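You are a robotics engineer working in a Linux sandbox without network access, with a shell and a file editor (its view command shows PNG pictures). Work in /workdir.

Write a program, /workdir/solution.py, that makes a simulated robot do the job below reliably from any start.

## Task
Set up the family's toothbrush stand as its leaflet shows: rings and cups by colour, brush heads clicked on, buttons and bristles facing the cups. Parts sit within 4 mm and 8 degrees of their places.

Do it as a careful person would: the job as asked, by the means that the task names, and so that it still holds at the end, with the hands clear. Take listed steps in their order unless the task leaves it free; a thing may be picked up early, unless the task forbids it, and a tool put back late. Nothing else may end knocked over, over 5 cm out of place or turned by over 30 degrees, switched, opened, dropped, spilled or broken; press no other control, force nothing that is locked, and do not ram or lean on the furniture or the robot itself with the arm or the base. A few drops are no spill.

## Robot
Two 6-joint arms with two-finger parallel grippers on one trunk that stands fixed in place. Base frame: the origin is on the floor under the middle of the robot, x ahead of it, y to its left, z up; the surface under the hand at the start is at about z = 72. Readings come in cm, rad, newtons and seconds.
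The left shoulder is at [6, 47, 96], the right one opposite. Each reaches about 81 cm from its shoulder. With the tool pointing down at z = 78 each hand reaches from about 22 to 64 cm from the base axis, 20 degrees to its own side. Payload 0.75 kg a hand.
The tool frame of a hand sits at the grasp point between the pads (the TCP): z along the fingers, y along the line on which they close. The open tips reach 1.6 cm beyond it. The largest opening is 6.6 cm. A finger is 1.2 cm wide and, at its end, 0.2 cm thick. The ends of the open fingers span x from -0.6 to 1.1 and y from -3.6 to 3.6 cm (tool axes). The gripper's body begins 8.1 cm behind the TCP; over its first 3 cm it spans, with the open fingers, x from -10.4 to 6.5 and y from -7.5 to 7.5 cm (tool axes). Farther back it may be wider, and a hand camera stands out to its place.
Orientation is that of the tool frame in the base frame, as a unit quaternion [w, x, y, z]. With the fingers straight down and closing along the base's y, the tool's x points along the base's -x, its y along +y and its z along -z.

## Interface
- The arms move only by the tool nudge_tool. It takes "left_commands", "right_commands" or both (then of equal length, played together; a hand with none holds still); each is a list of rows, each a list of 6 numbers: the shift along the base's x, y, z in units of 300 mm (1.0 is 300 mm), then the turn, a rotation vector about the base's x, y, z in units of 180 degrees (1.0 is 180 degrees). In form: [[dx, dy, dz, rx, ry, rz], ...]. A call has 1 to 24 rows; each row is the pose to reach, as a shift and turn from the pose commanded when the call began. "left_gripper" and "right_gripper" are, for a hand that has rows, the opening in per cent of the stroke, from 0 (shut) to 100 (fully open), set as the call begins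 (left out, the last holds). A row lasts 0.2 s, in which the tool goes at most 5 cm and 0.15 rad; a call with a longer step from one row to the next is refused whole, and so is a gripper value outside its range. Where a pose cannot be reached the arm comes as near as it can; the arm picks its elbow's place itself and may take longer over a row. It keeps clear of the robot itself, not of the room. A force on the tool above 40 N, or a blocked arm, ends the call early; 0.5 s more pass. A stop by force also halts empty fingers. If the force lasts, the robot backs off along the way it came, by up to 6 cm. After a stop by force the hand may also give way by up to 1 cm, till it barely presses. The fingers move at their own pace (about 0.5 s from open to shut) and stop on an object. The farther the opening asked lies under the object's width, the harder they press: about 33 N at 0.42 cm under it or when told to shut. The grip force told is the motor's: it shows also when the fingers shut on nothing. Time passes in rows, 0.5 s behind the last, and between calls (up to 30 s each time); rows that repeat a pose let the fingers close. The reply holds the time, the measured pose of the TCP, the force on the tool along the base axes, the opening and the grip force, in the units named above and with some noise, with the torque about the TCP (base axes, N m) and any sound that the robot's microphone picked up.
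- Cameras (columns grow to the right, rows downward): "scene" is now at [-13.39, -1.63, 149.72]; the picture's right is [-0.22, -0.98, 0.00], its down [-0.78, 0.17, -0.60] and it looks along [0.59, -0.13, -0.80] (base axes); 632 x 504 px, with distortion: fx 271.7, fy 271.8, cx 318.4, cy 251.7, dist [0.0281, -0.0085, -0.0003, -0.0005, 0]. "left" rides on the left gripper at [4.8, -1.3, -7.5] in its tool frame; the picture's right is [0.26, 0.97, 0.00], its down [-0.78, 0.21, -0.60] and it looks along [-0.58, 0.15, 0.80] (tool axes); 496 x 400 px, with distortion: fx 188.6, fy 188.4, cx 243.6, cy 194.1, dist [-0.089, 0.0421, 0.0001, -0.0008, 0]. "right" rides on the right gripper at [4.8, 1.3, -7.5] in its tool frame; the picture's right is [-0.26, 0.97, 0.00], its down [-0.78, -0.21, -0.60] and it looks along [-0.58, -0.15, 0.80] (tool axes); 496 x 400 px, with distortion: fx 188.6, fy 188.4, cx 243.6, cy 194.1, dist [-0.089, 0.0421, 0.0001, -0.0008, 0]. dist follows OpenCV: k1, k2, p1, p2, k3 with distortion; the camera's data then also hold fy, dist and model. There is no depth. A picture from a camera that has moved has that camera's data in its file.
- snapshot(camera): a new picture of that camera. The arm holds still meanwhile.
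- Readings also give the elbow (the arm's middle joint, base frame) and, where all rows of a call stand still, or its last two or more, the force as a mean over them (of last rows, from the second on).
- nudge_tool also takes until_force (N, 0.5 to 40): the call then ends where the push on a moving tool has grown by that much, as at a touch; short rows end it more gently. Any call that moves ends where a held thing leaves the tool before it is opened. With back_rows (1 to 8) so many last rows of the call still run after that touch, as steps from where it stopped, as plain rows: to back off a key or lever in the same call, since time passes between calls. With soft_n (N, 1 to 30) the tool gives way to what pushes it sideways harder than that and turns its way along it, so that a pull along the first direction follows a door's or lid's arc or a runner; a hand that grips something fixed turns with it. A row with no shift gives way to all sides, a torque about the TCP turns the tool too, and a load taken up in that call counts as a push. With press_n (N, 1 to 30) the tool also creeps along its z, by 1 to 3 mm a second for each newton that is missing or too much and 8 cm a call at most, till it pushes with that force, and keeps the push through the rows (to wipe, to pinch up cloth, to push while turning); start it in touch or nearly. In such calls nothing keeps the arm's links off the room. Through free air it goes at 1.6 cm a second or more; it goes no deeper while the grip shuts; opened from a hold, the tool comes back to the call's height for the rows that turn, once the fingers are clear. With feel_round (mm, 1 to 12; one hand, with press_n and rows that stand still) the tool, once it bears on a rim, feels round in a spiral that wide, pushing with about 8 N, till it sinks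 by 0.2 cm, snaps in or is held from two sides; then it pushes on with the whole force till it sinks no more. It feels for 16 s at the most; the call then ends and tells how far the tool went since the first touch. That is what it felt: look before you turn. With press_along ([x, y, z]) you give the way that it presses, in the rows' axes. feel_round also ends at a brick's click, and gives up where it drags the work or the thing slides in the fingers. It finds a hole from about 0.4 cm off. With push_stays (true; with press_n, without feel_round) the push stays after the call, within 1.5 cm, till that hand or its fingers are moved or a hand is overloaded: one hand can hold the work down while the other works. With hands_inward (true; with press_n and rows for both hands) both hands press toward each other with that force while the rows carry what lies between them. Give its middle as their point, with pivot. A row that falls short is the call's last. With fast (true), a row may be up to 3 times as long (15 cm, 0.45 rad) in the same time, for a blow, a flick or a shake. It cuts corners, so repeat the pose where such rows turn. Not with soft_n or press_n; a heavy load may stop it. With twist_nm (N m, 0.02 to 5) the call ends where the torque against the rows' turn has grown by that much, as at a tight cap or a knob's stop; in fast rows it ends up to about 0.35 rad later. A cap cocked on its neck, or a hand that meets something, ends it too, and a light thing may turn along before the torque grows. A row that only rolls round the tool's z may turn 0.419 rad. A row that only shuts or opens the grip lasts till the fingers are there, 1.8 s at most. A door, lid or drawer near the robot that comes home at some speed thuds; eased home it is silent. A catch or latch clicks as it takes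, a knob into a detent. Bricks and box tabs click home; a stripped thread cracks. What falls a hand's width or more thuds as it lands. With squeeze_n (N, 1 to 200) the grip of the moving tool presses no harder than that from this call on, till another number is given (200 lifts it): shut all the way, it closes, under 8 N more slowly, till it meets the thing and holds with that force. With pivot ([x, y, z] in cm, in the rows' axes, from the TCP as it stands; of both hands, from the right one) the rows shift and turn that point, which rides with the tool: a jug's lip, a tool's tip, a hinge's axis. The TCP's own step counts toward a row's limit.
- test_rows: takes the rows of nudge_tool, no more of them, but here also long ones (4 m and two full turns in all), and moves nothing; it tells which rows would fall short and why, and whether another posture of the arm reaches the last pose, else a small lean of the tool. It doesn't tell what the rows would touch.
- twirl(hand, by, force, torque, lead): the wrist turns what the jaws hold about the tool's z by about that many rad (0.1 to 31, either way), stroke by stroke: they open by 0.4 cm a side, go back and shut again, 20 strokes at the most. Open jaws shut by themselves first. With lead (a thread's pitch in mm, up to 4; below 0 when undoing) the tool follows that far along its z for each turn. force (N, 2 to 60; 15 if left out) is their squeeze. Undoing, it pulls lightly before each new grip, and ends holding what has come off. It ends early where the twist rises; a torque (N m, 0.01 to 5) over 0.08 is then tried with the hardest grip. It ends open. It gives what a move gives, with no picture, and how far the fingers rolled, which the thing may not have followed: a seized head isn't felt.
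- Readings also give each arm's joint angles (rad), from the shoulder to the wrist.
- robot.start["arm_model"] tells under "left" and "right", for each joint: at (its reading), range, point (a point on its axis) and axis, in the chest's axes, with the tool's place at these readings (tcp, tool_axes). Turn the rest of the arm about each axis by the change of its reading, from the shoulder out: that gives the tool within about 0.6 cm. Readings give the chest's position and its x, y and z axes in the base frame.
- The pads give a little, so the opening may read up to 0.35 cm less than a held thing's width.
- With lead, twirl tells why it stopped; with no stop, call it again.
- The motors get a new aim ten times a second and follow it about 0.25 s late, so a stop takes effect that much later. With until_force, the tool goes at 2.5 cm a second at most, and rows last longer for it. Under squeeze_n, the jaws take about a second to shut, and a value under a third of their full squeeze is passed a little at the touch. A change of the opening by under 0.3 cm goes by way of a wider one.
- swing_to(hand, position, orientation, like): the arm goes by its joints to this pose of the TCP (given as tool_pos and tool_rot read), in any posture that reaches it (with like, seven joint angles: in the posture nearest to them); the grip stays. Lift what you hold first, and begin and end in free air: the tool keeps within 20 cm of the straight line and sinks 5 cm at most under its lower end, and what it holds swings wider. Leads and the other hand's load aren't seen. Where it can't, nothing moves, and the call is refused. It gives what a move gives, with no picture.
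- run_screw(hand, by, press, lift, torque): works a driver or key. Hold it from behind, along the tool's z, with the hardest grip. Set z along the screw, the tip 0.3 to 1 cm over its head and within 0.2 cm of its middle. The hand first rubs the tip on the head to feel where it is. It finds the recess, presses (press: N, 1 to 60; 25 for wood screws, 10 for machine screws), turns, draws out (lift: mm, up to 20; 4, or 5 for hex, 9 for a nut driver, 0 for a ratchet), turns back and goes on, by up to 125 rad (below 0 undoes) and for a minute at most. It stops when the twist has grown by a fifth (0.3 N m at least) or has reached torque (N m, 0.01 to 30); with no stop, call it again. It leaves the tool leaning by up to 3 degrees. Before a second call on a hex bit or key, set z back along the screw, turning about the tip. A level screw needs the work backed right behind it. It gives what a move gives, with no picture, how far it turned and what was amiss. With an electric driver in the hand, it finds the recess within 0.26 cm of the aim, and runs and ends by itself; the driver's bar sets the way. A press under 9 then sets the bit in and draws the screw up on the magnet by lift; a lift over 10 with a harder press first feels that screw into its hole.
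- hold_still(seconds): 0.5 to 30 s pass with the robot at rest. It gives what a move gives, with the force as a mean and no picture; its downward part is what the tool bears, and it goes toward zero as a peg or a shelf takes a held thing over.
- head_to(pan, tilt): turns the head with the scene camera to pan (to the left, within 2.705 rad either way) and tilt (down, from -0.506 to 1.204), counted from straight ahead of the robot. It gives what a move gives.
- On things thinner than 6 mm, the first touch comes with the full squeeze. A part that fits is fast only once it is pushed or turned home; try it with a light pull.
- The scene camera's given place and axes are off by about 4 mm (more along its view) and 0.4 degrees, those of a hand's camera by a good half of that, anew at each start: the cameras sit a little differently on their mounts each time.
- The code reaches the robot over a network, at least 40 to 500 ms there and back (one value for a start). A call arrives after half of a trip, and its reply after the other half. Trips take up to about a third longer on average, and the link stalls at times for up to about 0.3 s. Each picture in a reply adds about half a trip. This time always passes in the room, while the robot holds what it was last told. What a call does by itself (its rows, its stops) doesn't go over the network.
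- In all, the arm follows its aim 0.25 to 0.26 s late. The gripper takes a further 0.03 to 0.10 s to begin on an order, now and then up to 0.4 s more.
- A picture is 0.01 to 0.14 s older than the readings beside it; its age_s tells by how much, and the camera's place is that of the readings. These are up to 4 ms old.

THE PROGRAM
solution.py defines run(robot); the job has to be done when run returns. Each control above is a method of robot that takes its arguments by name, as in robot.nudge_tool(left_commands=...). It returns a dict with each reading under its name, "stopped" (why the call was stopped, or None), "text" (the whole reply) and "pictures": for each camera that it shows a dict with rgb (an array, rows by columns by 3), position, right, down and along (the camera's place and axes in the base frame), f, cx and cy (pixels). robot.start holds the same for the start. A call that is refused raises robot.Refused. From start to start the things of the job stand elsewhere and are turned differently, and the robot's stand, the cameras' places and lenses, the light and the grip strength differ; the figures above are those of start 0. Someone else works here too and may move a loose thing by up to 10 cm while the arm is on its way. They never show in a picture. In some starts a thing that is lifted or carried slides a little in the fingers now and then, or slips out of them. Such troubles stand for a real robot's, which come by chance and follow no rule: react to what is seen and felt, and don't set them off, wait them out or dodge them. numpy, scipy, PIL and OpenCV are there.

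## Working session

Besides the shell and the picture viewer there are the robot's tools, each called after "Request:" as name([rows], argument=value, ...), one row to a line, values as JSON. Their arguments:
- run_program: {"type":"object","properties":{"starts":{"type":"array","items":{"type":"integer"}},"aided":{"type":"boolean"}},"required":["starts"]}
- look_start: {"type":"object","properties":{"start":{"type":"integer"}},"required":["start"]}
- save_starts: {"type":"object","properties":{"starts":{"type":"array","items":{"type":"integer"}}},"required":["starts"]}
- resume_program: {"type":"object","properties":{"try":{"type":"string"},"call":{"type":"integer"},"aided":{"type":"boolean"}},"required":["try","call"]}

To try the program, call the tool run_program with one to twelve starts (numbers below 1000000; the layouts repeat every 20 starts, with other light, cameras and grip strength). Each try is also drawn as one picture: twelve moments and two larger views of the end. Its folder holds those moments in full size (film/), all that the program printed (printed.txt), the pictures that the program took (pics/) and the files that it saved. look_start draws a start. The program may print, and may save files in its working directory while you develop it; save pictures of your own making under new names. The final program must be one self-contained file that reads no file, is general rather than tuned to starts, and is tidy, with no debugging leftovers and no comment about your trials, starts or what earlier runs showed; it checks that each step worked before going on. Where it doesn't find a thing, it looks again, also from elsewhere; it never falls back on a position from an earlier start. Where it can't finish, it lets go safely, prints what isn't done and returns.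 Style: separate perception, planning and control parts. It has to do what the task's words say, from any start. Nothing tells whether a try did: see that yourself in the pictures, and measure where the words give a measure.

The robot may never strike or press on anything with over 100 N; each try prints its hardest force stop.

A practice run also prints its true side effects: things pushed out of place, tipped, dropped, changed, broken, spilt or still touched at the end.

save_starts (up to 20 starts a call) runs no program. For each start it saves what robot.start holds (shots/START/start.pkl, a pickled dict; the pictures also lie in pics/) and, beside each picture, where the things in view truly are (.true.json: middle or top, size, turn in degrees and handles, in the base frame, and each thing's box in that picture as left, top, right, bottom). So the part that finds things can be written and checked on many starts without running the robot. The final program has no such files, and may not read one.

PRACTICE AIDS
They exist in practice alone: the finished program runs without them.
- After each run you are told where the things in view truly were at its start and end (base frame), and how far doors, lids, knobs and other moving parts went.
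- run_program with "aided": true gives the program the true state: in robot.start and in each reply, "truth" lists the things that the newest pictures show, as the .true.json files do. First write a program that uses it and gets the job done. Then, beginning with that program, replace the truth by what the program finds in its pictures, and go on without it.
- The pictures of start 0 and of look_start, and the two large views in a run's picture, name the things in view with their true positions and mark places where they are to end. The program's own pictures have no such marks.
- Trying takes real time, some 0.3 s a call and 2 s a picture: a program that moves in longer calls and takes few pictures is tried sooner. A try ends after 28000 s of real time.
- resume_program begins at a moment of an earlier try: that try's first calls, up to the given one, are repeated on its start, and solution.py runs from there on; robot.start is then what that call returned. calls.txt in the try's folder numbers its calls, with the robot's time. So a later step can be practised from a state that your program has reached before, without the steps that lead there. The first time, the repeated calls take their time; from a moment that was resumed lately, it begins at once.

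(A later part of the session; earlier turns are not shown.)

```bash
cd /workdir; cat src/a_head.py src/b_geometry.py src/bb_shapes.py
```

```text
"""Sets up the family toothbrush stand: handles, name rings, brush heads, toothpaste, cups.

Lengths are in cm and angles in rad.  A pose is a 4 x 4 matrix in the base frame.
"""
import copy
import itertools
from collections import namedtuple
from functools import cache, cached_property

import cv2
import numpy as np
from scipy.spatial import ConvexHull
from scipy.spatial.distance import cdist
from scipy.spatial.transform import Rotation


# ======================================================================================
# Geometry and kinematics
# ======================================================================================

UP = np.array([0.0, 0.0, 1.0])
SIDES = ("left", "right")
STROKE = 6.6
rad = np.radians


class Trouble(Exception):
    """A step did not go as planned; what is known has to be checked again."""


def unit(v):
    return v / np.maximum(np.linalg.norm(v, axis=-1, keepdims=True), 1e-12)


def wrap(angle):
    return (angle + np.pi) % (2 * np.pi) - np.pi


def rotation(vector):
    return cv2.Rodrigues(np.asarray(vector, float))[0]


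def rotation_vector(matrix):
    return Rotation.from_matrix(matrix).as_rotvec()


def make_pose(position=(0, 0, 0), turn=None):
    pose = np.eye(4)
    pose[:3, 3] = position
    if turn is not None:
        pose[:3, :3] = turn
    return pose


def upright(position, yaw=0.0):
    return make_pose(position, rotation(UP * yaw))


def inverse(pose):
    return make_pose(-pose[:3, :3].T @ pose[:3, 3], pose[:3, :3].T)


def apply(pose, points):
    return np.asarray(points) @ pose[:3, :3].T + pose[:3, 3]


def shifted(pose, shift):
    pose = pose.copy()
    pose[..., :3, 3] += shift
    return pose


def twist(six):
    return make_pose(six[:3], rotation(six[3:]))


def difference(goal, pose):
    """Shift and turn, in the base's axes, that take pose to goal."""
    return np.r_[goal[:3, 3] - pose[:3, 3], rotation_vector(goal[:3, :3] @ pose[:3, :3].T)]


def between(a, b, share):
    step = difference(b, a) * share
    return make_pose(a[:3, 3] + step[:3], rotation(step[3:]) @ a[:3, :3])


def yaw_of(pose):
    return np.arctan2(pose[1, 0] - pose[0, 1], pose[0, 0] + pose[1, 1])


def lean_of(pose):
    return np.arccos(np.clip(pose[2, 2], -1, 1))


def hand_turn(heading, tilt, roll=0.0):
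    """Tool axes with the fingers tilted from straight down toward a compass heading."""
    return rotation(UP * heading) @ rotation([0, -tilt, 0]) @ np.diag([-1.0, 1.0, -1.0]) @ rotation(UP * roll)


class Chain:
    """Kinematics of one arm: three joints to a spherical wrist."""

    JOINTS = [0, 1, 3, 4, 5, 6]

    def __init__(self, model, chest):
        self.at = np.array(model["at"])[self.JOINTS]
        self.limits = np.array(model["range"])[self.JOINTS]
        self.points = apply(chest, np.array(model["point"])[self.JOINTS])
        self.axes = unit(np.array(model["axis"])[self.JOINTS]) @ chest[:3, :3].T
        axes = Rotation.from_matrix(np.array(model["tool_axes"]).T).as_matrix()
        self.tool = chest @ make_pose(model["tcp"], axes)
        self.tool, self.points, self.axes = self.frames(np.zeros(6))
        self.at = np.zeros(6)

    @property
    def shoulder(self):
        return self.points[1]

    def moved(self, shift):
        chain = copy.copy(self)
        chain.tool, chain.points = shifted(self.tool, shift), self.points + shift
        return chain

    def frames(self, q):
        """The tool's pose, and a point on and the direction of each joint's axis."""
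        turn, shift = np.eye(3), np.zeros(3)
        points, axes = np.empty((6, 3)), np.empty((6, 3))
        for i in range(6):
            points[i], axes[i] = turn @ self.points[i] + shift, turn @ self.axes[i]
            step = rotation(axes[i] * (q[i] - self.at[i]))
            turn, shift = step @ turn, step @ (shift - points[i]) + points[i]
        return make_pose(shift, turn) @ self.tool, points, axes

    def forward(self, q):
        return self.frames(q)[0]

    def jacobian(self, q, point):
        _, points, axes = self.frames(q)
        return np.vstack([np.cross(axes, point - points).T, axes.T])

    def solve(self, poses):
        """Joint angles for tool poses, with the elbow up and the wrist bent down; NaN out of reach."""
        upper, fore = self.points[2] - self.shoulder, self.points[4] - self.points[2]
        a, b, lead = np.linalg.norm(upper), np.linalg.norm(fore), np.arctan2(upper[0], upper[2])
        wrist = poses[..., :3, :] @ (inverse(self.tool) @ np.r_[self.points[4], 1]) - self.shoulder
        span = np.linalg.norm(wrist, axis=-1)
        span = np.where((span > 12) & (span < a + b - 0.01), span, np.nan)
        heading = np.arctan2(wrist[..., 1], wrist[..., 0])
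        bend = np.arccos((span ** 2 - a * a - b * b) / (2 * a * b))
        pitch = np.arccos(wrist[..., 2] / span) - np.arctan2(b * np.sin(bend), a + b * np.cos(bend))
        cos, sin = np.cos(heading)[..., None], np.sin(heading)[..., None]
        x, y = cos * poses[..., 0, :] + sin * poses[..., 1, :], cos * poses[..., 1, :] - sin * poses[..., 0, :]
        cos, sin = np.cos(pitch + bend)[..., None], np.sin(pitch + bend)[..., None]
        x, z = cos * x - sin * poses[..., 2, :], sin * x + cos * poses[..., 2, :]
        q = [heading, pitch - lead, bend + lead, np.arctan2(y[..., 2], x[..., 2]),
             np.arccos(np.clip(z[..., 2], -1, 1)), np.arctan2(z[..., 1], -z[..., 0])]
        return np.stack(q, -1) * np.sign(self.axes.sum(axis=1))

    def strain(self, q):
        """How near joint angles come to a stretched arm, a straight wrist or a limit; infinite if too near."""
        upper = self.points[2] - self.shoulder
        room = np.stack([q[..., 2] - np.arctan2(upper[0], upper[2]) - 0.25, q[..., 4] - 0.2, 2.0 - np.abs(q[..., 3]),
                         (q - self.limits[:, 0]).min(axis=-1) - 0.1, (self.limits[:, 1] - q).min(axis=-1) - 0.1], -1)
        cost = (np.maximum(1 - room / 0.45, 0) ** 2).sum(axis=-1) * 3 + 0.15 * q[..., 3] ** 2
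        return np.where((room > 0).all(axis=-1), cost, np.inf)

    def refine(self, pose, q):
        """The exact joint angles for a pose that lies close to the one of q."""
        for _ in range(8):
            now = self.forward(q)
            error = difference(pose, now)
            if np.abs(error).max() < 1e-5:
                break
            jacobian = self.jacobian(q, now[:3, 3])
            jacobian[3:] *= 20
            error[3:] *= 20
            q = q + np.linalg.solve(jacobian.T @ jacobian + 1e-2 * np.eye(6), jacobian.T @ error)
        return q


# ======================================================================================
# The shapes of the parts and of the gripper
# ======================================================================================

def circle(centre, radius, count=36):
    """Points of a level circle, and their tangents."""
    angle = (np.arange(count) + 0.5) * 2 * np.pi / count
    spoke = np.c_[np.cos(angle), np.sin(angle), np.zeros(count)]
    return centre + radius * spoke, np.cross(UP, spoke)


def line(a, b, count):
    a, b = np.array(a, float), np.array(b, float)
    share = (np.arange(count)[:, None] + 0.5) / count
    return a + (b - a) * share, np.tile(unit(b - a), (count, 1))


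def join(curves):
    return tuple(np.vstack(part) for part in zip(*curves))


class Shape:
    """A stack of oval sections along z, with its foot at the origin and its front toward +x.

    A section is (z, radius) or (z, half depth, half width, forward offset).  rims are the
    circles (z, radius) and seams the straight lines that show as edges besides the outline.
    plain is the range of z in which the shape is smooth and of one colour.
    """

    def __init__(self, kind, sections, rims=(), seams=(), bore=None, step=0.25, plain=(0, 99), mark=None):
        self.kind, self.bore, self.plain, self.mark = kind, bore, plain, mark
        self.sections = np.array([s if len(s) == 4 else (s[0], s[1], s[1], 0) for s in sections], float)
        self.height = self.sections[-1, 0]
        self.radius = (self.sections[:, 1:3].max(axis=1) + np.abs(self.sections[:, 3])).max()
        self.middle = UP * self.height / 2
        self.extent = np.hypot(self.radius, self.height / 2)
        rows, slopes = [], []
        for low, high in zip(self.sections, self.sections[1:]):
            if high[0] - low[0] > 0.3 and low[0] < plain[1]:
                count = max(3, int((high[0] - low[0]) / step))
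                rows += [low + (high - low) * (i + 0.7) / (count + 0.4) for i in range(count)]
                slopes += [(high - low) / (high[0] - low[0])] * count
        self.rows, self.slopes = np.array(rows), np.array(slopes)
        self.creases = join([circle(UP * z, r, int(16 + 14 * r)) for z, r in rims] + [line(*s) for s in seams])
        self.cloud = self.skin(np.linspace(0, self.height, int(self.height / 0.6) + 2), int(4 + 7 * self.radius))

    def section_at(self, z):
        return [np.interp(z, self.sections[:, 0], self.sections[:, i]) for i in (1, 2, 3)]

    def skin(self, heights, count):
        angle = np.arange(count) * 2 * np.pi / count
        depth, width, offset = (v[:, None] for v in self.section_at(np.asarray(heights)))
        x, y = offset + depth * np.cos(angle), width * np.sin(angle)
        return np.stack([x, y, np.asarray(heights)[:, None] + 0 * x], -1).reshape(-1, 3)

    def distance(self, points):
        """About how far points lie outside the shape, taken as filled."""
        z = points[..., 2]
        best = np.inf
        for level in (z, z - 0.8):
            level = np.clip(level, 0, self.height)
            depth, width, offset = self.section_at(level)
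            x, y = points[..., 0] - offset, points[..., 1]
            side = np.hypot(x, y) * (1 - 1 / np.maximum(np.hypot(x / depth, y / width), 1e-6))
            side = np.where(side > 0, np.minimum(side, np.hypot(x, np.maximum(np.abs(y) - width, 0))), side)
            gap = np.abs(z - level)
            best = np.minimum(best, np.where(gap > 0, np.hypot(np.maximum(side, 0), gap), side))
        return best

    def contains(self, points, skin=0.04):
        z = points[..., 2]
        depth, width, offset = self.section_at(z)
        x, y = points[..., 0] - offset, points[..., 1]
        solid = (z > skin) & (z < self.height - skin) & (np.hypot(x / (depth - skin), y / (width - skin)) < 1)
        if self.bore:
            solid &= np.hypot(x, y) > np.interp(z, *zip(*self.bore)) + skin * (z > self.bore[0][0])
        return solid

    def hides(self, points, eye):
        """Which of the points the shape hides from the eye; both in the shape's frame."""
        way = unit(eye - points)
        reach = 2 * self.extent * np.linspace(0.1, 1, 40) ** 2
        if np.linalg.norm(points - self.middle, axis=1).max() > self.extent + 0.5:
            level = np.maximum((way[:, :2] ** 2).sum(axis=1), 1e-6)
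            nearest = np.clip(-(points[:, :2] * way[:, :2]).sum(axis=1) / level, 0, None)
            reach = nearest[:, None] + np.linspace(-1, 1, 15) * self.radius / np.sqrt(level)[:, None]
            reach = np.clip(reach, 0.15, np.linalg.norm(eye - points, axis=1)[:, None])
        return self.contains(points[:, None] + way[:, None] * np.atleast_2d(reach)[..., None]).any(axis=1)

    def outline(self, eye):
        """Where the sight lines from the eye graze the shape: points and tangents."""
        z, depth, width, offset = self.rows.T
        _, d_depth, d_width, d_offset = self.slopes.T
        angle = np.linspace(0, 2 * np.pi, 49)[:, None]
        cos, sin, rise = np.cos(angle), np.sin(angle), eye[2] - z
        facing = (width * cos * (eye[0] - offset - depth * cos - (d_offset + d_depth * cos) * rise)
                  + depth * sin * (eye[1] - width * sin - d_width * sin * rise))
        k, i = np.nonzero(facing[:-1] * facing[1:] < 0)
        at = (k + facing[k, i] / (facing[k, i] - facing[k + 1, i])) * 2 * np.pi / 48
        cos, sin = np.cos(at), np.sin(at)
        points = np.c_[offset[i] + depth[i] * cos, width[i] * sin, z[i]]
        return points, unit(np.c_[d_offset[i] + d_depth[i] * cos, d_width[i] * sin, np.ones(len(i))])

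    def edges(self, eye):
        points, tangents = join([self.outline(eye), self.creases])
        seen = ~self.hides(points, eye)
        return points[seen], tangents[seen]


class Mark:
    """Patches of another colour that tell a part's front.

    Patches and what may hide them are boxes (back, front, half width, height, half height).  tone rates
    pixels from 0 to 1 as being of the mark, within a window (half width, half height, distance from the axis).
    """

    def __init__(self, patches, others, window, tone):
        back, front, width, z, half = np.array(patches + others).T
        self.walls = np.array([np.c_[back, -width, z - half], np.c_[front, width, z + half]])
        self.patches, self.window, self.tone = len(patches), window, tone
        self.middle = UP * z[:self.patches].mean()

    def seen(self, eye, points):
        """Whether the sight lines through the points first meet a patch; all in the part's frame."""
        near, far = (self.walls - eye)[:, :, None, None] / (points - eye + 1e-9)
        enter, leave = np.minimum(near, far).max(axis=-1), np.maximum(near, far).min(axis=-1)
        enter[enter > leave] = np.inf
        return enter[:self.patches].min(axis=0) < enter[self.patches:].min(axis=0)


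class Stand:
    """The stand, with its origin at the mouth of the middle socket and the cups' wells toward -x."""

    PLACES = (12.35, 5.15, -5.15, -12.35)
    SOCKET_FLOOR, DECK, WELL_FLOOR, TRAY, TABLE = -2.0, -1.0, -1.6, -2.3, -3.2
    FRONT, LABELS, WELLS, STEP, BACK, HALF_WIDTH = -11.3, -10.0, -6.4, -2.9, 2.8, 16.0
    middle = np.array([-3.0, 0, 0])

    def __init__(self):
        curves = [circle((0, 0, 0), 1.77)]
        for y in self.PLACES:
            curves += [circle((0, y, 0), 1.57), circle((0, y, 0), 1.96), circle((self.WELLS, y, self.DECK), 2.5)]
            corners = [(self.LABELS + 0.6 * a, y + 2.2 * b, self.DECK) for a, b in ((1, 1), (1, -1), (-1, -1), (-1, 1))]
            curves += [line(a, b, 8) for a, b in zip(corners, corners[1:] + corners)]
        self.creases = join(curves)

    def top(self, points, margin=0.0):
        x, inside = points[..., 0], np.abs(points[..., 1]) < self.HALF_WIDTH + margin
        inside &= (x > self.FRONT - margin) & (x < self.BACK + margin)
        return np.where(inside, np.where(x > self.STEP - margin, 0, self.DECK), -np.inf)

    def edges(self, eye):
        return self.creases


COLOURS = ("blue", "pink", "green", "yellow")
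STAND = Stand()
SHOULDER, NECK_TOP, CAP = 11.75, 12.65, 2.5
BUTTON = Mark([(1.15, 1.28, 0.5, 8.3, 0.28), (1.15, 1.28, 0.3, 8.3, 0.5)], [(-0.9, 0.9, 0.9, 8.3, 3), (-1.2, 1.2, 0.45, 8.3, 3)],
              (0.95, 1.0, 0.8), lambda rgb: 2.2 - 2.8 * rgb.sum(axis=-1) / np.percentile(rgb.sum(axis=-1) + 1, 75))
BRISTLES = Mark([(0.33, 1.2, 0.45, z, 0.17) for z in (6.2, 6.9)],
                [(-0.3, 0.33, 0.6, 6.5, 1.1), (0.33, 1.2, 0.45, 6.55, 0.17)] + [(0.33, 1.2, 0.27, z, 0.17) for z in (5.85, 7.25)],
                (1.7, 1.5, 0), lambda rgb: 4.2 * np.log((rgb[..., 2] + 25) / (rgb[..., 0] + 25)) - 0.46)
HANDLE = Shape("handle", [(0, 1.27), (8, 1.27), (10.4, 1.22), (SHOULDER - 0.1, 1.15), (SHOULDER, 1.1), (SHOULDER + 0.01, 0.66),
                          (NECK_TOP - 0.12, 0.66), (NECK_TOP, 0.52), (NECK_TOP + 0.01, 0.18), (14.4, 0.18)],
               rims=[(0.03, 1.26), (SHOULDER - 0.05, 1.14), (SHOULDER + 0.02, 0.66), (NECK_TOP - 0.06, 0.6)], mark=BUTTON)
RING = Shape("ring", [(0, 1.16), (0.9, 1.16)], rims=[(0.02, 1.15), (0.88, 1.15), (0.8, 0.72)],
             bore=[(0, 0.72), (0.8, 0.72), (0.9, 0.82)], step=0.2)
HEAD = Shape("head", [(0, 0.69), (1.85, 0.69), (3, 0.54), (4.1, 0.33), (5.3, 0.29), (5.5, 0.8, 0.6, 0.5), (7.3, 0.8, 0.6, 0.5),
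                      (7.6, 0.25)], rims=[(0.02, 0.68)], step=0.2, plain=(0, 5.3), mark=BRISTLES)
TUBE = Shape("tube", [(0, 1.5), (CAP, 1.5), (4, 1.42, 1.56, 0), (8, 0.92, 1.9, 0), (12.7, 0.1, 2.25, 0)],
             rims=[(0.02, 1.49), (CAP, 1.5)], seams=[((0, -2.1, 12.7), (0, 2.1, 12.7), 16)], step=0.35, plain=(CAP, 12.7))
CUP = Shape("cup", [(0, 2.25), (7.8, 2.9)], rims=[(0.02, 2.24), (7.77, 2.9), (7.8, 2.72)],
            bore=[(0.3, -1), (0.31, 2.1), (7.8, 2.72)], step=0.3)


class Hand:
    """The gripper at a pose, as convex pieces."""

    FINGER = [[(x, y, 1.55) for x in (-0.12, 0.87) for y in (0, 0.15)]
              + [(1.45, 0, -1.2), (-0.65, 0, -1.2), (2.05, 0.35, -4.1), (1.95, 2.35, -3.9), (-1.6, 0.5, -6.1), (-1.6, 2.5, -6.1)],
              [(x, y, z) for x, z in ((2, -4), (2.5, -4.5), (2.7, -5.1), (2.5, -5.7), (2, -6.1), (-1, -6)) for y in (0.45, 2.5)],
              [(x, y, z) for x in (-1.5, 2) for y in (0.6, 2.65) for z in (-6, -8.5)]]
    PAD = [(x, y, z) for x in (-0.6, 0.9) for y in (0, 0.25) for z in (1.55, -1.2)]
    BODY = [((-3.2, 2.7), (-7.5, 7.5), (-8.1, -12)), ((-3.5, 3.5), (-4, 4), (-12, -16)),
            ((-12.4, -3), (-2.5, 2.5), (-9, -15)), ((2.7, 6.5), (-3, 3), (-7.3, -10.5))]

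    def __init__(self, tool, opening):
        self.tool, self.back = tool, inverse(tool)
        self.planes, self.firsts, corners = self.pieces(round(opening, 1))
        self.corners, self.opening = apply(tool, corners), opening

    def balls(self):
        """Balls (x, y, z, radius) that cover the hand."""
        balls = [(0.3, side * (self.opening / 2 + y), z, r) for side in (-1, 1) for y, z, r in ((0.3, 0, 1.6), (1, -3, 2.3), (1.5, -6.5, 3))]
        balls = np.array(balls + [(0, y, -10, 4.3) for y in (-5, 0, 5)] + [(4.6, 0, -9, 3.9), (-6, 0, -12, 4.5), (-10, 0, -12, 4.5), (0, 0, -15, 4.5)])
        return np.c_[apply(self.tool, balls[:, :3]), balls[:, 3]]

    @classmethod
    def fingers(cls, opening, more=()):
        return [(np.array(piece) + [0, opening / 2, 0]) * [1, side, 1] for piece in cls.FINGER + list(more) for side in (-1, 1)]

    @classmethod
    @cache
    def pieces(cls, opening):
        pieces = cls.fingers(opening, [cls.PAD]) + [np.array(list(itertools.product(*box))) for box in cls.BODY]
        planes = [np.unique(ConvexHull(piece).equations.round(4), axis=0) for piece in pieces]
        return np.vstack(planes), np.cumsum([0] + [len(p) for p in planes[:-1]]), np.vstack(pieces)

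    def heights(self, points):
        return apply(self.back, points) @ self.planes[:, :3].T + self.planes[:, 3]

    def distance(self, points):
        return np.maximum.reduceat(self.heights(points), self.firsts, axis=1).min(axis=1)

    def hides(self, points, eye):
        a, b = self.heights(points) - 0.08, self.heights(eye[None]) - 0.08
        cut = a / (a - b + 1e-9)
        enter = np.maximum.reduceat(np.where(a > 0, np.where(b > 0, 2, cut), 0), self.firsts, axis=1)
        leave = np.minimum.reduceat(np.where((b > 0) & (a <= 0), cut, 1), self.firsts, axis=1)
        return (enter < leave).any(axis=1)


# ======================================================================================
# What is known of the table
# ======================================================================================

class Part:
    """A thing of the job.  Its pose is None while it isn't found; place is its index on the stand."""

    def __init__(self, shape, colour, pose=None, place=None):
        self.shape, self.colour, self.pose, self.place = shape, colour, pose, place
        self.seated, self.troubles = False, 0

    def __str__(self):
        return self.shape.kind if self.colour == "pale" else f"{self.colour} {self.shape.kind}"

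    @property
    def middle(self):
        return apply(self.pose, self.shape.middle)

    @property
    def cloud(self):
        return apply(self.pose, self.shape.cloud)

    def distance(self, points):
        return self.shape.distance(apply(inverse(self.pose), points))

    def hides(self, points, eye):
        back = inverse(self.pose)
        return self.shape.hides(apply(back, points), apply(back, eye))


class World:
    """The stand, the tray, the parts, and points on everything else that stands about."""

    def __init__(self):
        self.stand = self.tray = self.tray_size = None
        self.clutter = np.zeros((0, 3))
        self.parts = ([Part(HANDLE, "pale") for _ in COLOURS] + [Part(RING, c, place=i) for i, c in enumerate(COLOURS)]
                      + [Part(HEAD, "pale") for _ in COLOURS] + [Part(TUBE, "orange", place=0)]
                      + [Part(CUP, c, place=i) for i, c in enumerate(COLOURS)])

    def known(self, *but):
        return [part for part in self.parts if part.pose is not None and part not in but]

    def seated(self, shape, place):
        return next((p for p in self.parts if p.shape is shape and p.seated and p.place == place), None)

    def inside_tray(self, points):
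        """How far within the tray's edge the points lie."""
        return (self.tray_size - np.abs(apply(inverse(self.tray), points)[..., :2])).min(axis=-1)

    def ground(self, points, margin=0.0):
        """The height of the table, the tray or the stand under the points."""
        below = np.where(self.inside_tray(points) > -margin, STAND.TRAY, STAND.TABLE)
        return self.stand[2, 3] + np.maximum(below, STAND.top(apply(inverse(self.stand), points), margin))

    def hides(self, points, eye):
        """Points in a socket or a well are out of sight."""
        return points[:, 2] < self.stand[2, 3] + STAND.top(apply(inverse(self.stand), points)) - 0.25

    def goal(self, shape, place, bearer=None):
        """Where a part belongs, by the pose of what bears it: its handle or else the stand."""
        if shape in (RING, HEAD):
            handle = self.seated(HANDLE, place).pose if bearer is None else bearer
            return upright(apply(handle, UP * (SHOULDER if shape is RING else NECK_TOP)), yaw_of(self.stand) + np.pi)
        y = STAND.PLACES[place]
        foot = {HANDLE: (0, y, STAND.SOCKET_FLOOR), TUBE: (0, 0, STAND.SOCKET_FLOOR), CUP: (STAND.WELLS, y, STAND.WELL_FLOOR)}
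        return (self.stand if bearer is None else bearer) @ upright(foot[shape], np.pi)
```

```bash
cd /workdir; cat src/g_control.py src/h_task.py
```

```text
# ======================================================================================
# Control
# ======================================================================================

class Arm:
    """One arm's state, and the aims that make up for its sag and for the play of its sticking joints."""

    PLAY = np.array([4.3, 11.5, 8.3, 2.3, 1.9, 3.7]) / 1000
    SAG = np.array([0, 0.17, 0.17, 0.8, 0.43, 0.8]) / 1000
    STIFFNESS = np.array([43, 265, 227, 10.4, 37, 10.4]) * 100

    def __init__(self, side, start):
        self.side, self.hand = side, 1 if side == "left" else -1
        self.model = Chain(start["arm_model"][side], make_pose(start["chest position"], np.transpose(start["chest axes"])))
        self.read(start)
        self.eye = Eye(start["pictures"][side], self.model, self.model.forward(self.reading))
        self.aim, self.bias = self.reading.copy(), np.zeros(6)
        self.part, self.in_hand = None, None

    def read(self, reply):
        self.angles = reply[self.side + "_joint angles"]
        q = np.array(self.angles)[Chain.JOINTS]
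        self.reading = self.model.refine(make_pose(reply[self.side + "_tool_pos"], self.model.forward(q)[:3, :3]), q)
        self.opening, self.force = reply[self.side + "_opening"], np.array(reply[self.side + "_contact_force"])

    @property
    def chain(self):
        return self.eye.chain

    @property
    def joints(self):
        return self.reading + self.eye.zeros

    @property
    def tool(self):
        return self.chain.forward(self.joints)

    def stance(self, x, y, z, heading, tilt, roll):
        """The joint angles for a pose that is given for the left arm, in degrees, and mirrored for the right one."""
        return self.chain.solve(make_pose((x, y * self.hand, z), hand_turn(*rad([heading * self.hand, tilt, roll * self.hand]))))

    def rest_aim(self, q):
        """The aim under which the joints rest at q, in the middle of their play."""
        tool, points, axes = self.chain.frames(q)
        weights = ((points[2], 2), (points[4], 4), (apply(tool, (-2, 0, -11)), 6))
        moment = sum(np.cross(axes, place - points)[:, 2] * (np.arange(6) < joints) for place, joints in weights)
        return q - self.eye.zeros + self.SAG * moment + self.bias

    def aims(self, path):
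        """The aims that lead along a path of joint angles, and the way that each joint last turns."""
        way, aims, reached = np.zeros(6), [], self.joints
        for q in path:
            moving = np.abs(q - reached) > 3e-4
            way, reached = np.where(moving, np.sign(q - reached), way), np.where(moving, q, reached)
            aims.append(self.rest_aim(q) + way * self.PLAY)
        return aims, way


class Rig:
    """The robot's controls: joint paths, the grippers and the cameras."""

    def __init__(self, robot):
        self.robot = robot
        self.arms = [Arm(side, robot.start) for side in SIDES]
        self.head = Eye(robot.start["pictures"]["scene"])
        for arm in self.arms:
            self.anchor(arm)

    def other(self, arm):
        return self.arms[arm is self.arms[0]]

    def read(self, reply):
        for arm in self.arms:
            arm.read(reply)
            if arm.part:
                arm.part.pose = arm.tool @ arm.in_hand
        DEBUG["t"] = reply["t"]  #DBG
        return reply

    def anchor(self, arm):
        """Gives the arm a known aim where it stands; rows count from the last aim."""
        arm.aim = arm.rest_aim(arm.joints)
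        pose = arm.model.forward(arm.aim)
        quaternion = np.roll(Rotation.from_matrix(pose[:3, :3]).as_quat(), 1)
        try:
            self.read(self.robot.swing_to(hand=arm.side, position=pose[:3, 3].tolist(),
                                          orientation=quaternion.tolist(), like=list(arm.angles)))
        except self.robot.Refused:
            arm.aim = arm.rest_aim(arm.joints)

    def send(self, aims, **options):
        """Plays lists of aims, one for each arm named; returns the last reply."""
        for arm, todo in aims.items():
            aims[arm] = []
            for a, b in zip([arm.aim] + todo, todo):
                step = difference(arm.model.forward(b), arm.model.forward(a))
                count = int(max(np.linalg.norm(step[:3]) / 4.6, np.linalg.norm(step[3:]) / 0.14)) + 1
                aims[arm] += list(np.linspace(a, b, count + 1)[1:])
        length = max(map(len, aims.values()))
        for chunk in np.array_split(np.arange(length), -(-length // 24)):
            for arm, todo in aims.items():
                begin, rows = arm.model.forward(arm.aim), [todo[min(i, len(todo) - 1)] for i in chunk]
                options[arm.side + "_commands"] = [
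                    (difference(arm.model.forward(q), begin) / np.repeat([30, np.pi], 3)).tolist() for q in rows]
                arm.aim = rows[-1]
            reply = self.read(self.robot.nudge_tool(**options))
            if reply["stopped"] or "out of reach" in reply["text"]:
                print("STOP", reply["text"])  #DBG
                for arm in aims:
                    self.anchor(arm)
                raise Trouble(f"the arm was stopped: {reply['stopped'] or 'out of reach'}")
        return reply

    def travel(self, routes, pace=2.4, free=True):
        """Moves arms through their joint waypoints, easing in and out, at about pace cm a row."""
        paths, lengths = {}, {}
        for arm, route in routes.items():
            corners = [arm.joints] + list(route)
            paths[arm] = np.vstack([corners[:1]] + [np.linspace(a, b, 5)[1:] for a, b in zip(corners, corners[1:])])
            tools = [arm.chain.forward(q) for q in paths[arm]]
            steps = np.array([difference(b, a) for a, b in zip(tools, tools[1:])])
            costs = np.c_[np.linalg.norm(steps[:, :3], axis=1), 28 * np.linalg.norm(steps[:, 3:], axis=1),
                          20 * np.abs(np.diff(paths[arm], axis=0))].max(axis=1)
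            lengths[arm] = np.r_[0, np.cumsum(costs + 1e-9)]
        rows = max(length[-1] for length in lengths.values()) / pace + 2
        legs = int(rows / 19) + 1
        ease = (1 - np.cos(np.linspace(0, np.pi, int(rows / legs) + 1)[1:])) / 2
        for leg in range(legs):
            aims, ways = {}, {}
            for arm, length in lengths.items():
                marks = (leg + ease) / legs * length[-1]
                aims[arm], ways[arm] = arm.aims(np.array([np.interp(marks, length, q) for q in paths[arm].T]).T)
                if leg == legs - 1:
                    aims[arm] += [aims[arm][-1]] * 2 + [arm.rest_aim(paths[arm][-1])]
            self.send(aims)
        for arm, path in paths.items():
            if free:
                arm.bias = np.clip(arm.bias + 0.5 * (path[-1] - arm.joints) * np.abs(ways[arm]), -0.03, 0.03)

    def straight(self, arm, goal, pace=1.0, free=True):
        """Moves the tool along a straight line to a pose."""
        start = arm.tool
        count = int(np.linalg.norm(difference(goal, start)[:3]) / 2) + 1
        route = arm.chain.solve(np.array([between(start, goal, (i + 1) / count) for i in range(count)]))
        if not np.isfinite(route).all() or np.abs(route[-1] - arm.joints).max() > 1.2:
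            raise Trouble("a straight move is out of reach")
        self.travel({arm: route}, pace, free)

    def settle(self, arm, goal, point):
        """Brings a point that rides with the tool over its place at the goal, by the wrist, whose joints hardly stick."""
        for _ in range(4):
            now = apply(arm.tool, point)
            miss = apply(goal, point) - now
            if np.linalg.norm(miss[:2]) < 0.05:
                break
            weights = np.array([1, 1, 0.05, 1.5, 1.5, 1.0])
            jacobian = arm.chain.jacobian(arm.joints, now)[:, 3:] * weights[:, None]
            turn = np.linalg.lstsq(jacobian, np.r_[miss, difference(goal, arm.tool)[3:]] * weights, rcond=None)[0]
            self.travel({arm: [arm.joints + np.r_[0, 0, 0, np.clip(0.8 * turn, -0.03, 0.03)]]}, free=False)
        print("   settled", (miss * 10).round(1), _)  #DBG

    def press(self, arm, point, force):
        """Pushes straight down at a point that rides with the tool, up to a force, and eases off again."""
        start = arm.joints
        jacobian = arm.chain.jacobian(start, apply(arm.tool, point))
        give = jacobian[2] * -1 / arm.STIFFNESS
        rest = arm.rest_aim(start) + np.sign(give) * arm.PLAY * np.minimum(1, np.abs(give) * force / arm.PLAY)
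        before = apply(arm.tool, point)
        for share in (0.25, 0.5, 0.75, 1):
            self.send({arm: list(np.linspace(arm.aim, rest + give * force * share, 4)[1:]) + [rest + give * force * share]})
            print("   press", share * force, ((apply(arm.tool, point) - before) * 10).round(1), arm.force, ((arm.joints - start) * 1000).round(1), DEBUG["recorder"].log[-1][2]["text"][-90:].replace("\n", " "))  #DBG
        self.send({arm: list(np.linspace(arm.aim, arm.rest_aim(arm.joints), 6)[1:])})

    def grip(self, arm, opening, squeeze=200):
        share = float(np.clip(100 * opening / STROKE, 0, 100))
        self.send({arm: [arm.aim] * (7 if opening == 0 else 3)}, squeeze_n=squeeze, **{arm.side + "_gripper": share})

    def look(self, arm=None):
        """A picture from an arm's camera, or else from the head's."""
        side = arm.side if arm else "scene"
        picture = self.robot.snapshot(camera=side)["pictures"][side]
        if not arm:
            return View(picture, self.head)
        view = View(picture, arm.eye, arm.reading, arm.opening)
        arm.reading = view.joints
        return view


# ======================================================================================
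# The job
# ======================================================================================

SURVEY = [(58, 15, 98, -90, 40, 180), (63, 24, 100, -55, 45, 180), (47, 19, 98, -60, 45, 180), (41, 24, 100, -40, -15, 45),
          (49, 39, 98, -100, 30, 0), (48, 41, 98, 70, 10, 180), (43, 13, 97, -10, 40, 180), (38, 39, 98, -95, -10, 0),
          (26, 25, 98, 15, 20, 90)]
PARKED = (30, 42, 100, -35, 10, 0)
STEPS = [(shape, place) for shape in (HANDLE, RING, HEAD, TUBE, CUP) for place in ((0,) if shape is TUBE else (1, 2, 0, 3))]


def misfit(shape, pose, goal):
    """How far a part is from a goal: aside, above, leaning, and turned as far as its symmetry lets that show."""
    offset, period = pose[:3, 3] - goal[:3, 3], rad(GRIPS[shape].symmetry)
    turned = (yaw_of(pose) - yaw_of(goal) + period / 2) % period - period / 2 if period > 1 else 0.0
    return np.linalg.norm(offset[:2]), offset[2], np.arccos(np.clip(pose[:3, 2] @ goal[:3, 2], -1, 1)), turned


class Job:
    def __init__(self, robot):
        self.rig, self.world = Rig(robot), World()
        self.arms = self.rig.arms

    # ---- looking

    def look(self, arm=None):
        view = self.rig.look(arm)
        view.screens = [Hand(other.tool, other.opening) for other in self.arms if other is not arm]
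        if arm and arm.part:
            arm.part.pose = arm.tool @ arm.in_hand
        return view

    def survey(self):
        views = [self.look(arm) for arm in self.arms]
        for stance in SURVEY:
            self.rig.travel({arm: [arm.stance(*stance)] for arm in self.arms})
            views += [self.look(arm) for arm in self.arms]
        self.rig.travel({arm: [arm.stance(*PARKED)] for arm in self.arms})
        return views + [self.look(arm) for arm in self.arms] + [self.look()]

    def get_bearings(self):
        views = self.survey()
        calibration = Calibration([arm.eye for arm in self.arms] + [self.rig.head])
        for view in views:
            calibration.add(view)
        calibration.solve()
        for view in views:
            view.screens = []
        balance_colours(views)
        find_stand(self.world, views)
        find_parts(self.world, views)
        dump(self, "survey")  #DBG

    # ---- moving

    def go(self, arm, goal):
        """Takes an arm to joint angles round all that is in the way."""
        space = Space(self.world, arm, self.rig.other(arm))
        route = space.route(goal, arm.opening, arm.part and (arm.part.shape, arm.in_hand))
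        if route is None:
            raise Trouble(f"no way was found for the {arm.side} arm")
        for corner in route:
            self.rig.travel({arm: [corner]}, pace=1.8 if arm.part else 2.4)

    def park(self, arm):
        if np.abs(arm.joints - arm.stance(*PARKED)).max() > 0.05:
            self.go(arm, arm.stance(*PARKED))

    def watch(self, arm, part, goal):
        """Brings the other arm's camera to where it sees, from the side, how the held part meets its place."""
        other = self.rig.other(arm)
        focus = goal[:3, 3] + UP * GRIPS[part.shape].depth
        space = Space(self.world, other, arm)
        space.avoid(np.c_[part.cloud, np.zeros(len(part.cloud))][::8])
        space.avoid(Hand(goal @ inverse(arm.in_hand), STROKE).balls())
        toward = apply(arm.tool, arm.eye.seat[:3, 3]) - focus
        points = np.vstack([circle(focus + UP * z, part.shape.radius, 8)[0] for z in (0.1, 1.2)])
        screens = [Hand(arm.tool, arm.opening)] + self.world.known(part, self.bearer(part))
        self.rig.grip(other, STROKE)
        for q in plan_watch(space, focus, np.arctan2(toward[1], toward[0]), points, screens)[:3]:
            route = space.route(q, STROKE)
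            if route:
                for corner in route:
                    self.rig.travel({other: [corner]})
                return [arm, other]
        return [arm]

    def bearer(self, part):
        return self.world.seated(HANDLE, part.place) if part.shape in (RING, HEAD) else None

    # ---- picking

    def pick(self, plan):
        arm, part, access, world = plan.arm, plan.part, plan.pick, self.world
        self.park(self.rig.other(arm))
        self.rig.grip(arm, access.opening)
        self.go(arm, arm.chain.solve(shifted(part.pose @ access.grasp, access.away)))
        fit = locate(world, part, part.pose, [self.look(arm)], 0.25)
        aside, _, lean, turned = misfit(part.shape, fit.pose, part.pose)
        print("   seen %.2f mark %.2f n %d" % (fit.support, fit.mark, fit.count), (fit.pose - part.pose)[:3, 3].round(2), "lean %.1f turn %.1f" % (np.degrees(lean), np.degrees(turned)))  #DBG
        if fit.support < 0.38:
            part.pose = None
            raise Trouble(f"the {part} isn't where it was")
        part.pose = fit.pose
        if aside > 0.8 or lean > 0.25 or abs(turned) > 0.3:
            raise Trouble(f"the {part} has shifted")
        tool, bite = part.pose @ access.grasp, (0.3, 0, 0.8)
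        self.rig.straight(arm, shifted(tool, access.away * 0.25))
        self.rig.straight(arm, tool, 0.5)
        self.rig.settle(arm, tool, bite)
        self.rig.grip(arm, 0, GRIPS[part.shape].squeeze)
        width = width_at(part.shape, access.grasp)
        print("   gripped", arm.opening, round(width, 2), (difference(tool, arm.tool)[:3] * 10).round(1))  #DBG
        if not -0.5 < arm.opening - width < 0.3:
            self.rig.grip(arm, access.opening)
            self.rig.straight(arm, shifted(tool, access.away))
            part.pose = None
            raise Trouble(f"the {part} wasn't gripped")
        arm.part, arm.in_hand, arm.width = part, inverse(access.grasp), arm.opening
        self.rig.straight(arm, shifted(tool, UP * LIFT), 0.6)
        self.check_hold(arm, [self.look(arm)])

    def check_hold(self, arm, views):
        """Makes sure that the part is still in the hand, and finds how it lies there."""
        part = arm.part
        if arm.opening < 0.3:
            arm.part = part.pose = None
            raise Trouble(f"the {part} slipped out of the fingers")
        fit = locate_held(part, arm.tool, views, screens_near(self.world, part.pose, part))
        change = difference(inverse(arm.tool) @ fit.pose, arm.in_hand)
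        print("   held %.2f n %d spread %.2f" % (fit.support, fit.count, fit.spread), change[:3].round(2), np.degrees(change[3:]).round(1), arm.opening)  #DBG
        if fit.support > 0.35:
            part.pose, arm.in_hand = fit.pose, inverse(arm.tool) @ fit.pose
        return fit.support > 0.35

    # ---- placing

    def tool_for(self, arm, goal, near):
        """The tool pose that has the held part at the goal, turned as near to the tool pose near as symmetry allows."""
        shape = arm.part.shape
        now = near @ arm.in_hand
        yaw = yaw_of(inverse(goal) @ now) - misfit(shape, now, goal)[3]
        return goal @ upright((0, 0, 0), yaw) @ inverse(arm.in_hand)

    def place(self, plan):
        arm, part, goal, rig = plan.arm, plan.part, plan.goal, self.rig
        grip = GRIPS[part.shape]
        hover = UP * (grip.depth + 0.6 if plan.final else 1.0)
        tool = self.tool_for(arm, goal, goal @ plan.place.grasp)
        self.go(arm, self.reach(arm, shifted(tool, hover + UP * 1.5)))
        rig.straight(arm, shifted(tool, hover), 0.5)
        watchers = self.watch(arm, part, goal) if plan.final else [arm]
        for _ in range(4):
            views = [self.look(watcher) for watcher in watchers]
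            for view in views[1:]:
                view.doubt = 0.25
            if plan.final:
                goal, views = locate_goal(self.world, part, views, screens_near(self.world, goal))
            seen = self.check_hold(arm, views)
            tool = self.tool_for(arm, goal, arm.tool)
            aside, above, lean, turned = misfit(part.shape, part.pose, goal)
            print("   hover aside %.2f above %.2f lean %.1f turn %.1f" % (aside, above, np.degrees(lean), np.degrees(turned)), DEBUG["t"], len(DEBUG["recorder"].log))  #DBG
            if seen and aside < 0.25 and lean < 0.035 and abs(turned) < 0.05:
                break
            rig.straight(arm, shifted(tool, hover), 0.5)
        foot = arm.in_hand[:3, 3]
        if plan.final:
            for height in (grip.depth + 0.25,) + ((1.15,) if part.shape is RING else ()):
                rig.straight(arm, shifted(tool, UP * height), 0.3)
                rig.settle(arm, tool, foot)
        rig.straight(arm, shifted(arm.tool, goal[:3, 3] - part.pose[:3, 3] - UP * 0.2), 0.3, free=False)
        print("   down", ((part.pose - goal)[:3, 3] * 10).round(1), arm.force, DEBUG["t"], len(DEBUG["recorder"].log))  #DBG
        if plan.final and part.shape is HEAD:
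            rig.press(arm, foot, 20)
        self.release(arm, plan.place)
        if plan.final:
            self.check_seat(part, [self.look(watcher) for watcher in watchers])

    def reach(self, arm, tool):
        q = arm.chain.solve(tool)
        if not np.isfinite(q).all():
            raise Trouble("the place is out of reach with this grasp")
        return q

    def release(self, arm, access):
        arm.part = None
        self.rig.grip(arm, access.opening)
        self.rig.straight(arm, shifted(arm.tool, access.away))

    def check_seat(self, part, views):
        for view in views:
            view.doubt = 0.2
        screens = screens_near(self.world, part.pose)
        goal, views = locate_goal(self.world, part, views, screens)
        screens.remove(part)
        columns = freedom(0.2, (0.02, 0.02, 0.1 * (part.shape is TUBE)) if part.shape is not RING else (0.1, 0.1, 0))
        fit = Fit(part.shape, part.pose, views, columns, screens=screens)
        pose, mark = turn_to_mark(part.shape, fit.pose, views, screens, 0.6) if part.shape.mark else (fit.pose, 1)
        aside, above, lean, turned = misfit(part.shape, pose, goal)
        print("   seat %.2f mark %.2f aside %.2f above %.2f lean %.1f turn %.1f" % (fit.support, mark, aside, above, np.degrees(lean), np.degrees(turned)), DEBUG["t"])  #DBG
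        part.pose = shifted(pose, (self.world.goal(part.shape, part.place) - goal)[:3, 3])
        part.seated = True

    # ---- the whole job

    def plan(self, shape, place):
        world = self.world
        goal = world.goal(shape, place)
        parts = sorted((p for p in world.known() if p.shape is shape and not p.seated and (p.colour == "pale" or p.place == place)),
                       key=lambda p: -p.middle[1])
        if not parts:
            raise Trouble(f"no {shape.kind} was found")
        rank = sum(not world.seated(shape, i) for i in range(place)) if len(parts) > 1 else 0
        part = parts[min(rank, len(parts) - 1)]
        part.place = place
        planner = Planner(world, self.arms, part)
        plan = planner.direct(goal)
        if not plan or plan.cost > 9:
            plan = min(filter(None, (plan, planner.staged(goal))), key=lambda p: p.cost, default=None)
        if not plan:
            raise Trouble(f"no grasp was found for the {part}")
        print(part, place, plan.arm.side, "final" if plan.final else "staged", "%.1f" % plan.cost, angles(part.pose @ plan.pick.grasp), angles(plan.goal @ plan.place.grasp), DEBUG["t"], len(DEBUG["recorder"].log))  #DBG
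        return plan

    def do(self):
        self.get_bearings()
        for shape, place in STEPS:
            while not self.world.seated(shape, place):
                plan = self.plan(shape, place)
                self.pick(plan)
                self.place(plan)
                dump(self, "step")  #DBG
        for arm in self.arms:
            self.park(arm)


def run(robot):
    Job(robot).do()
```

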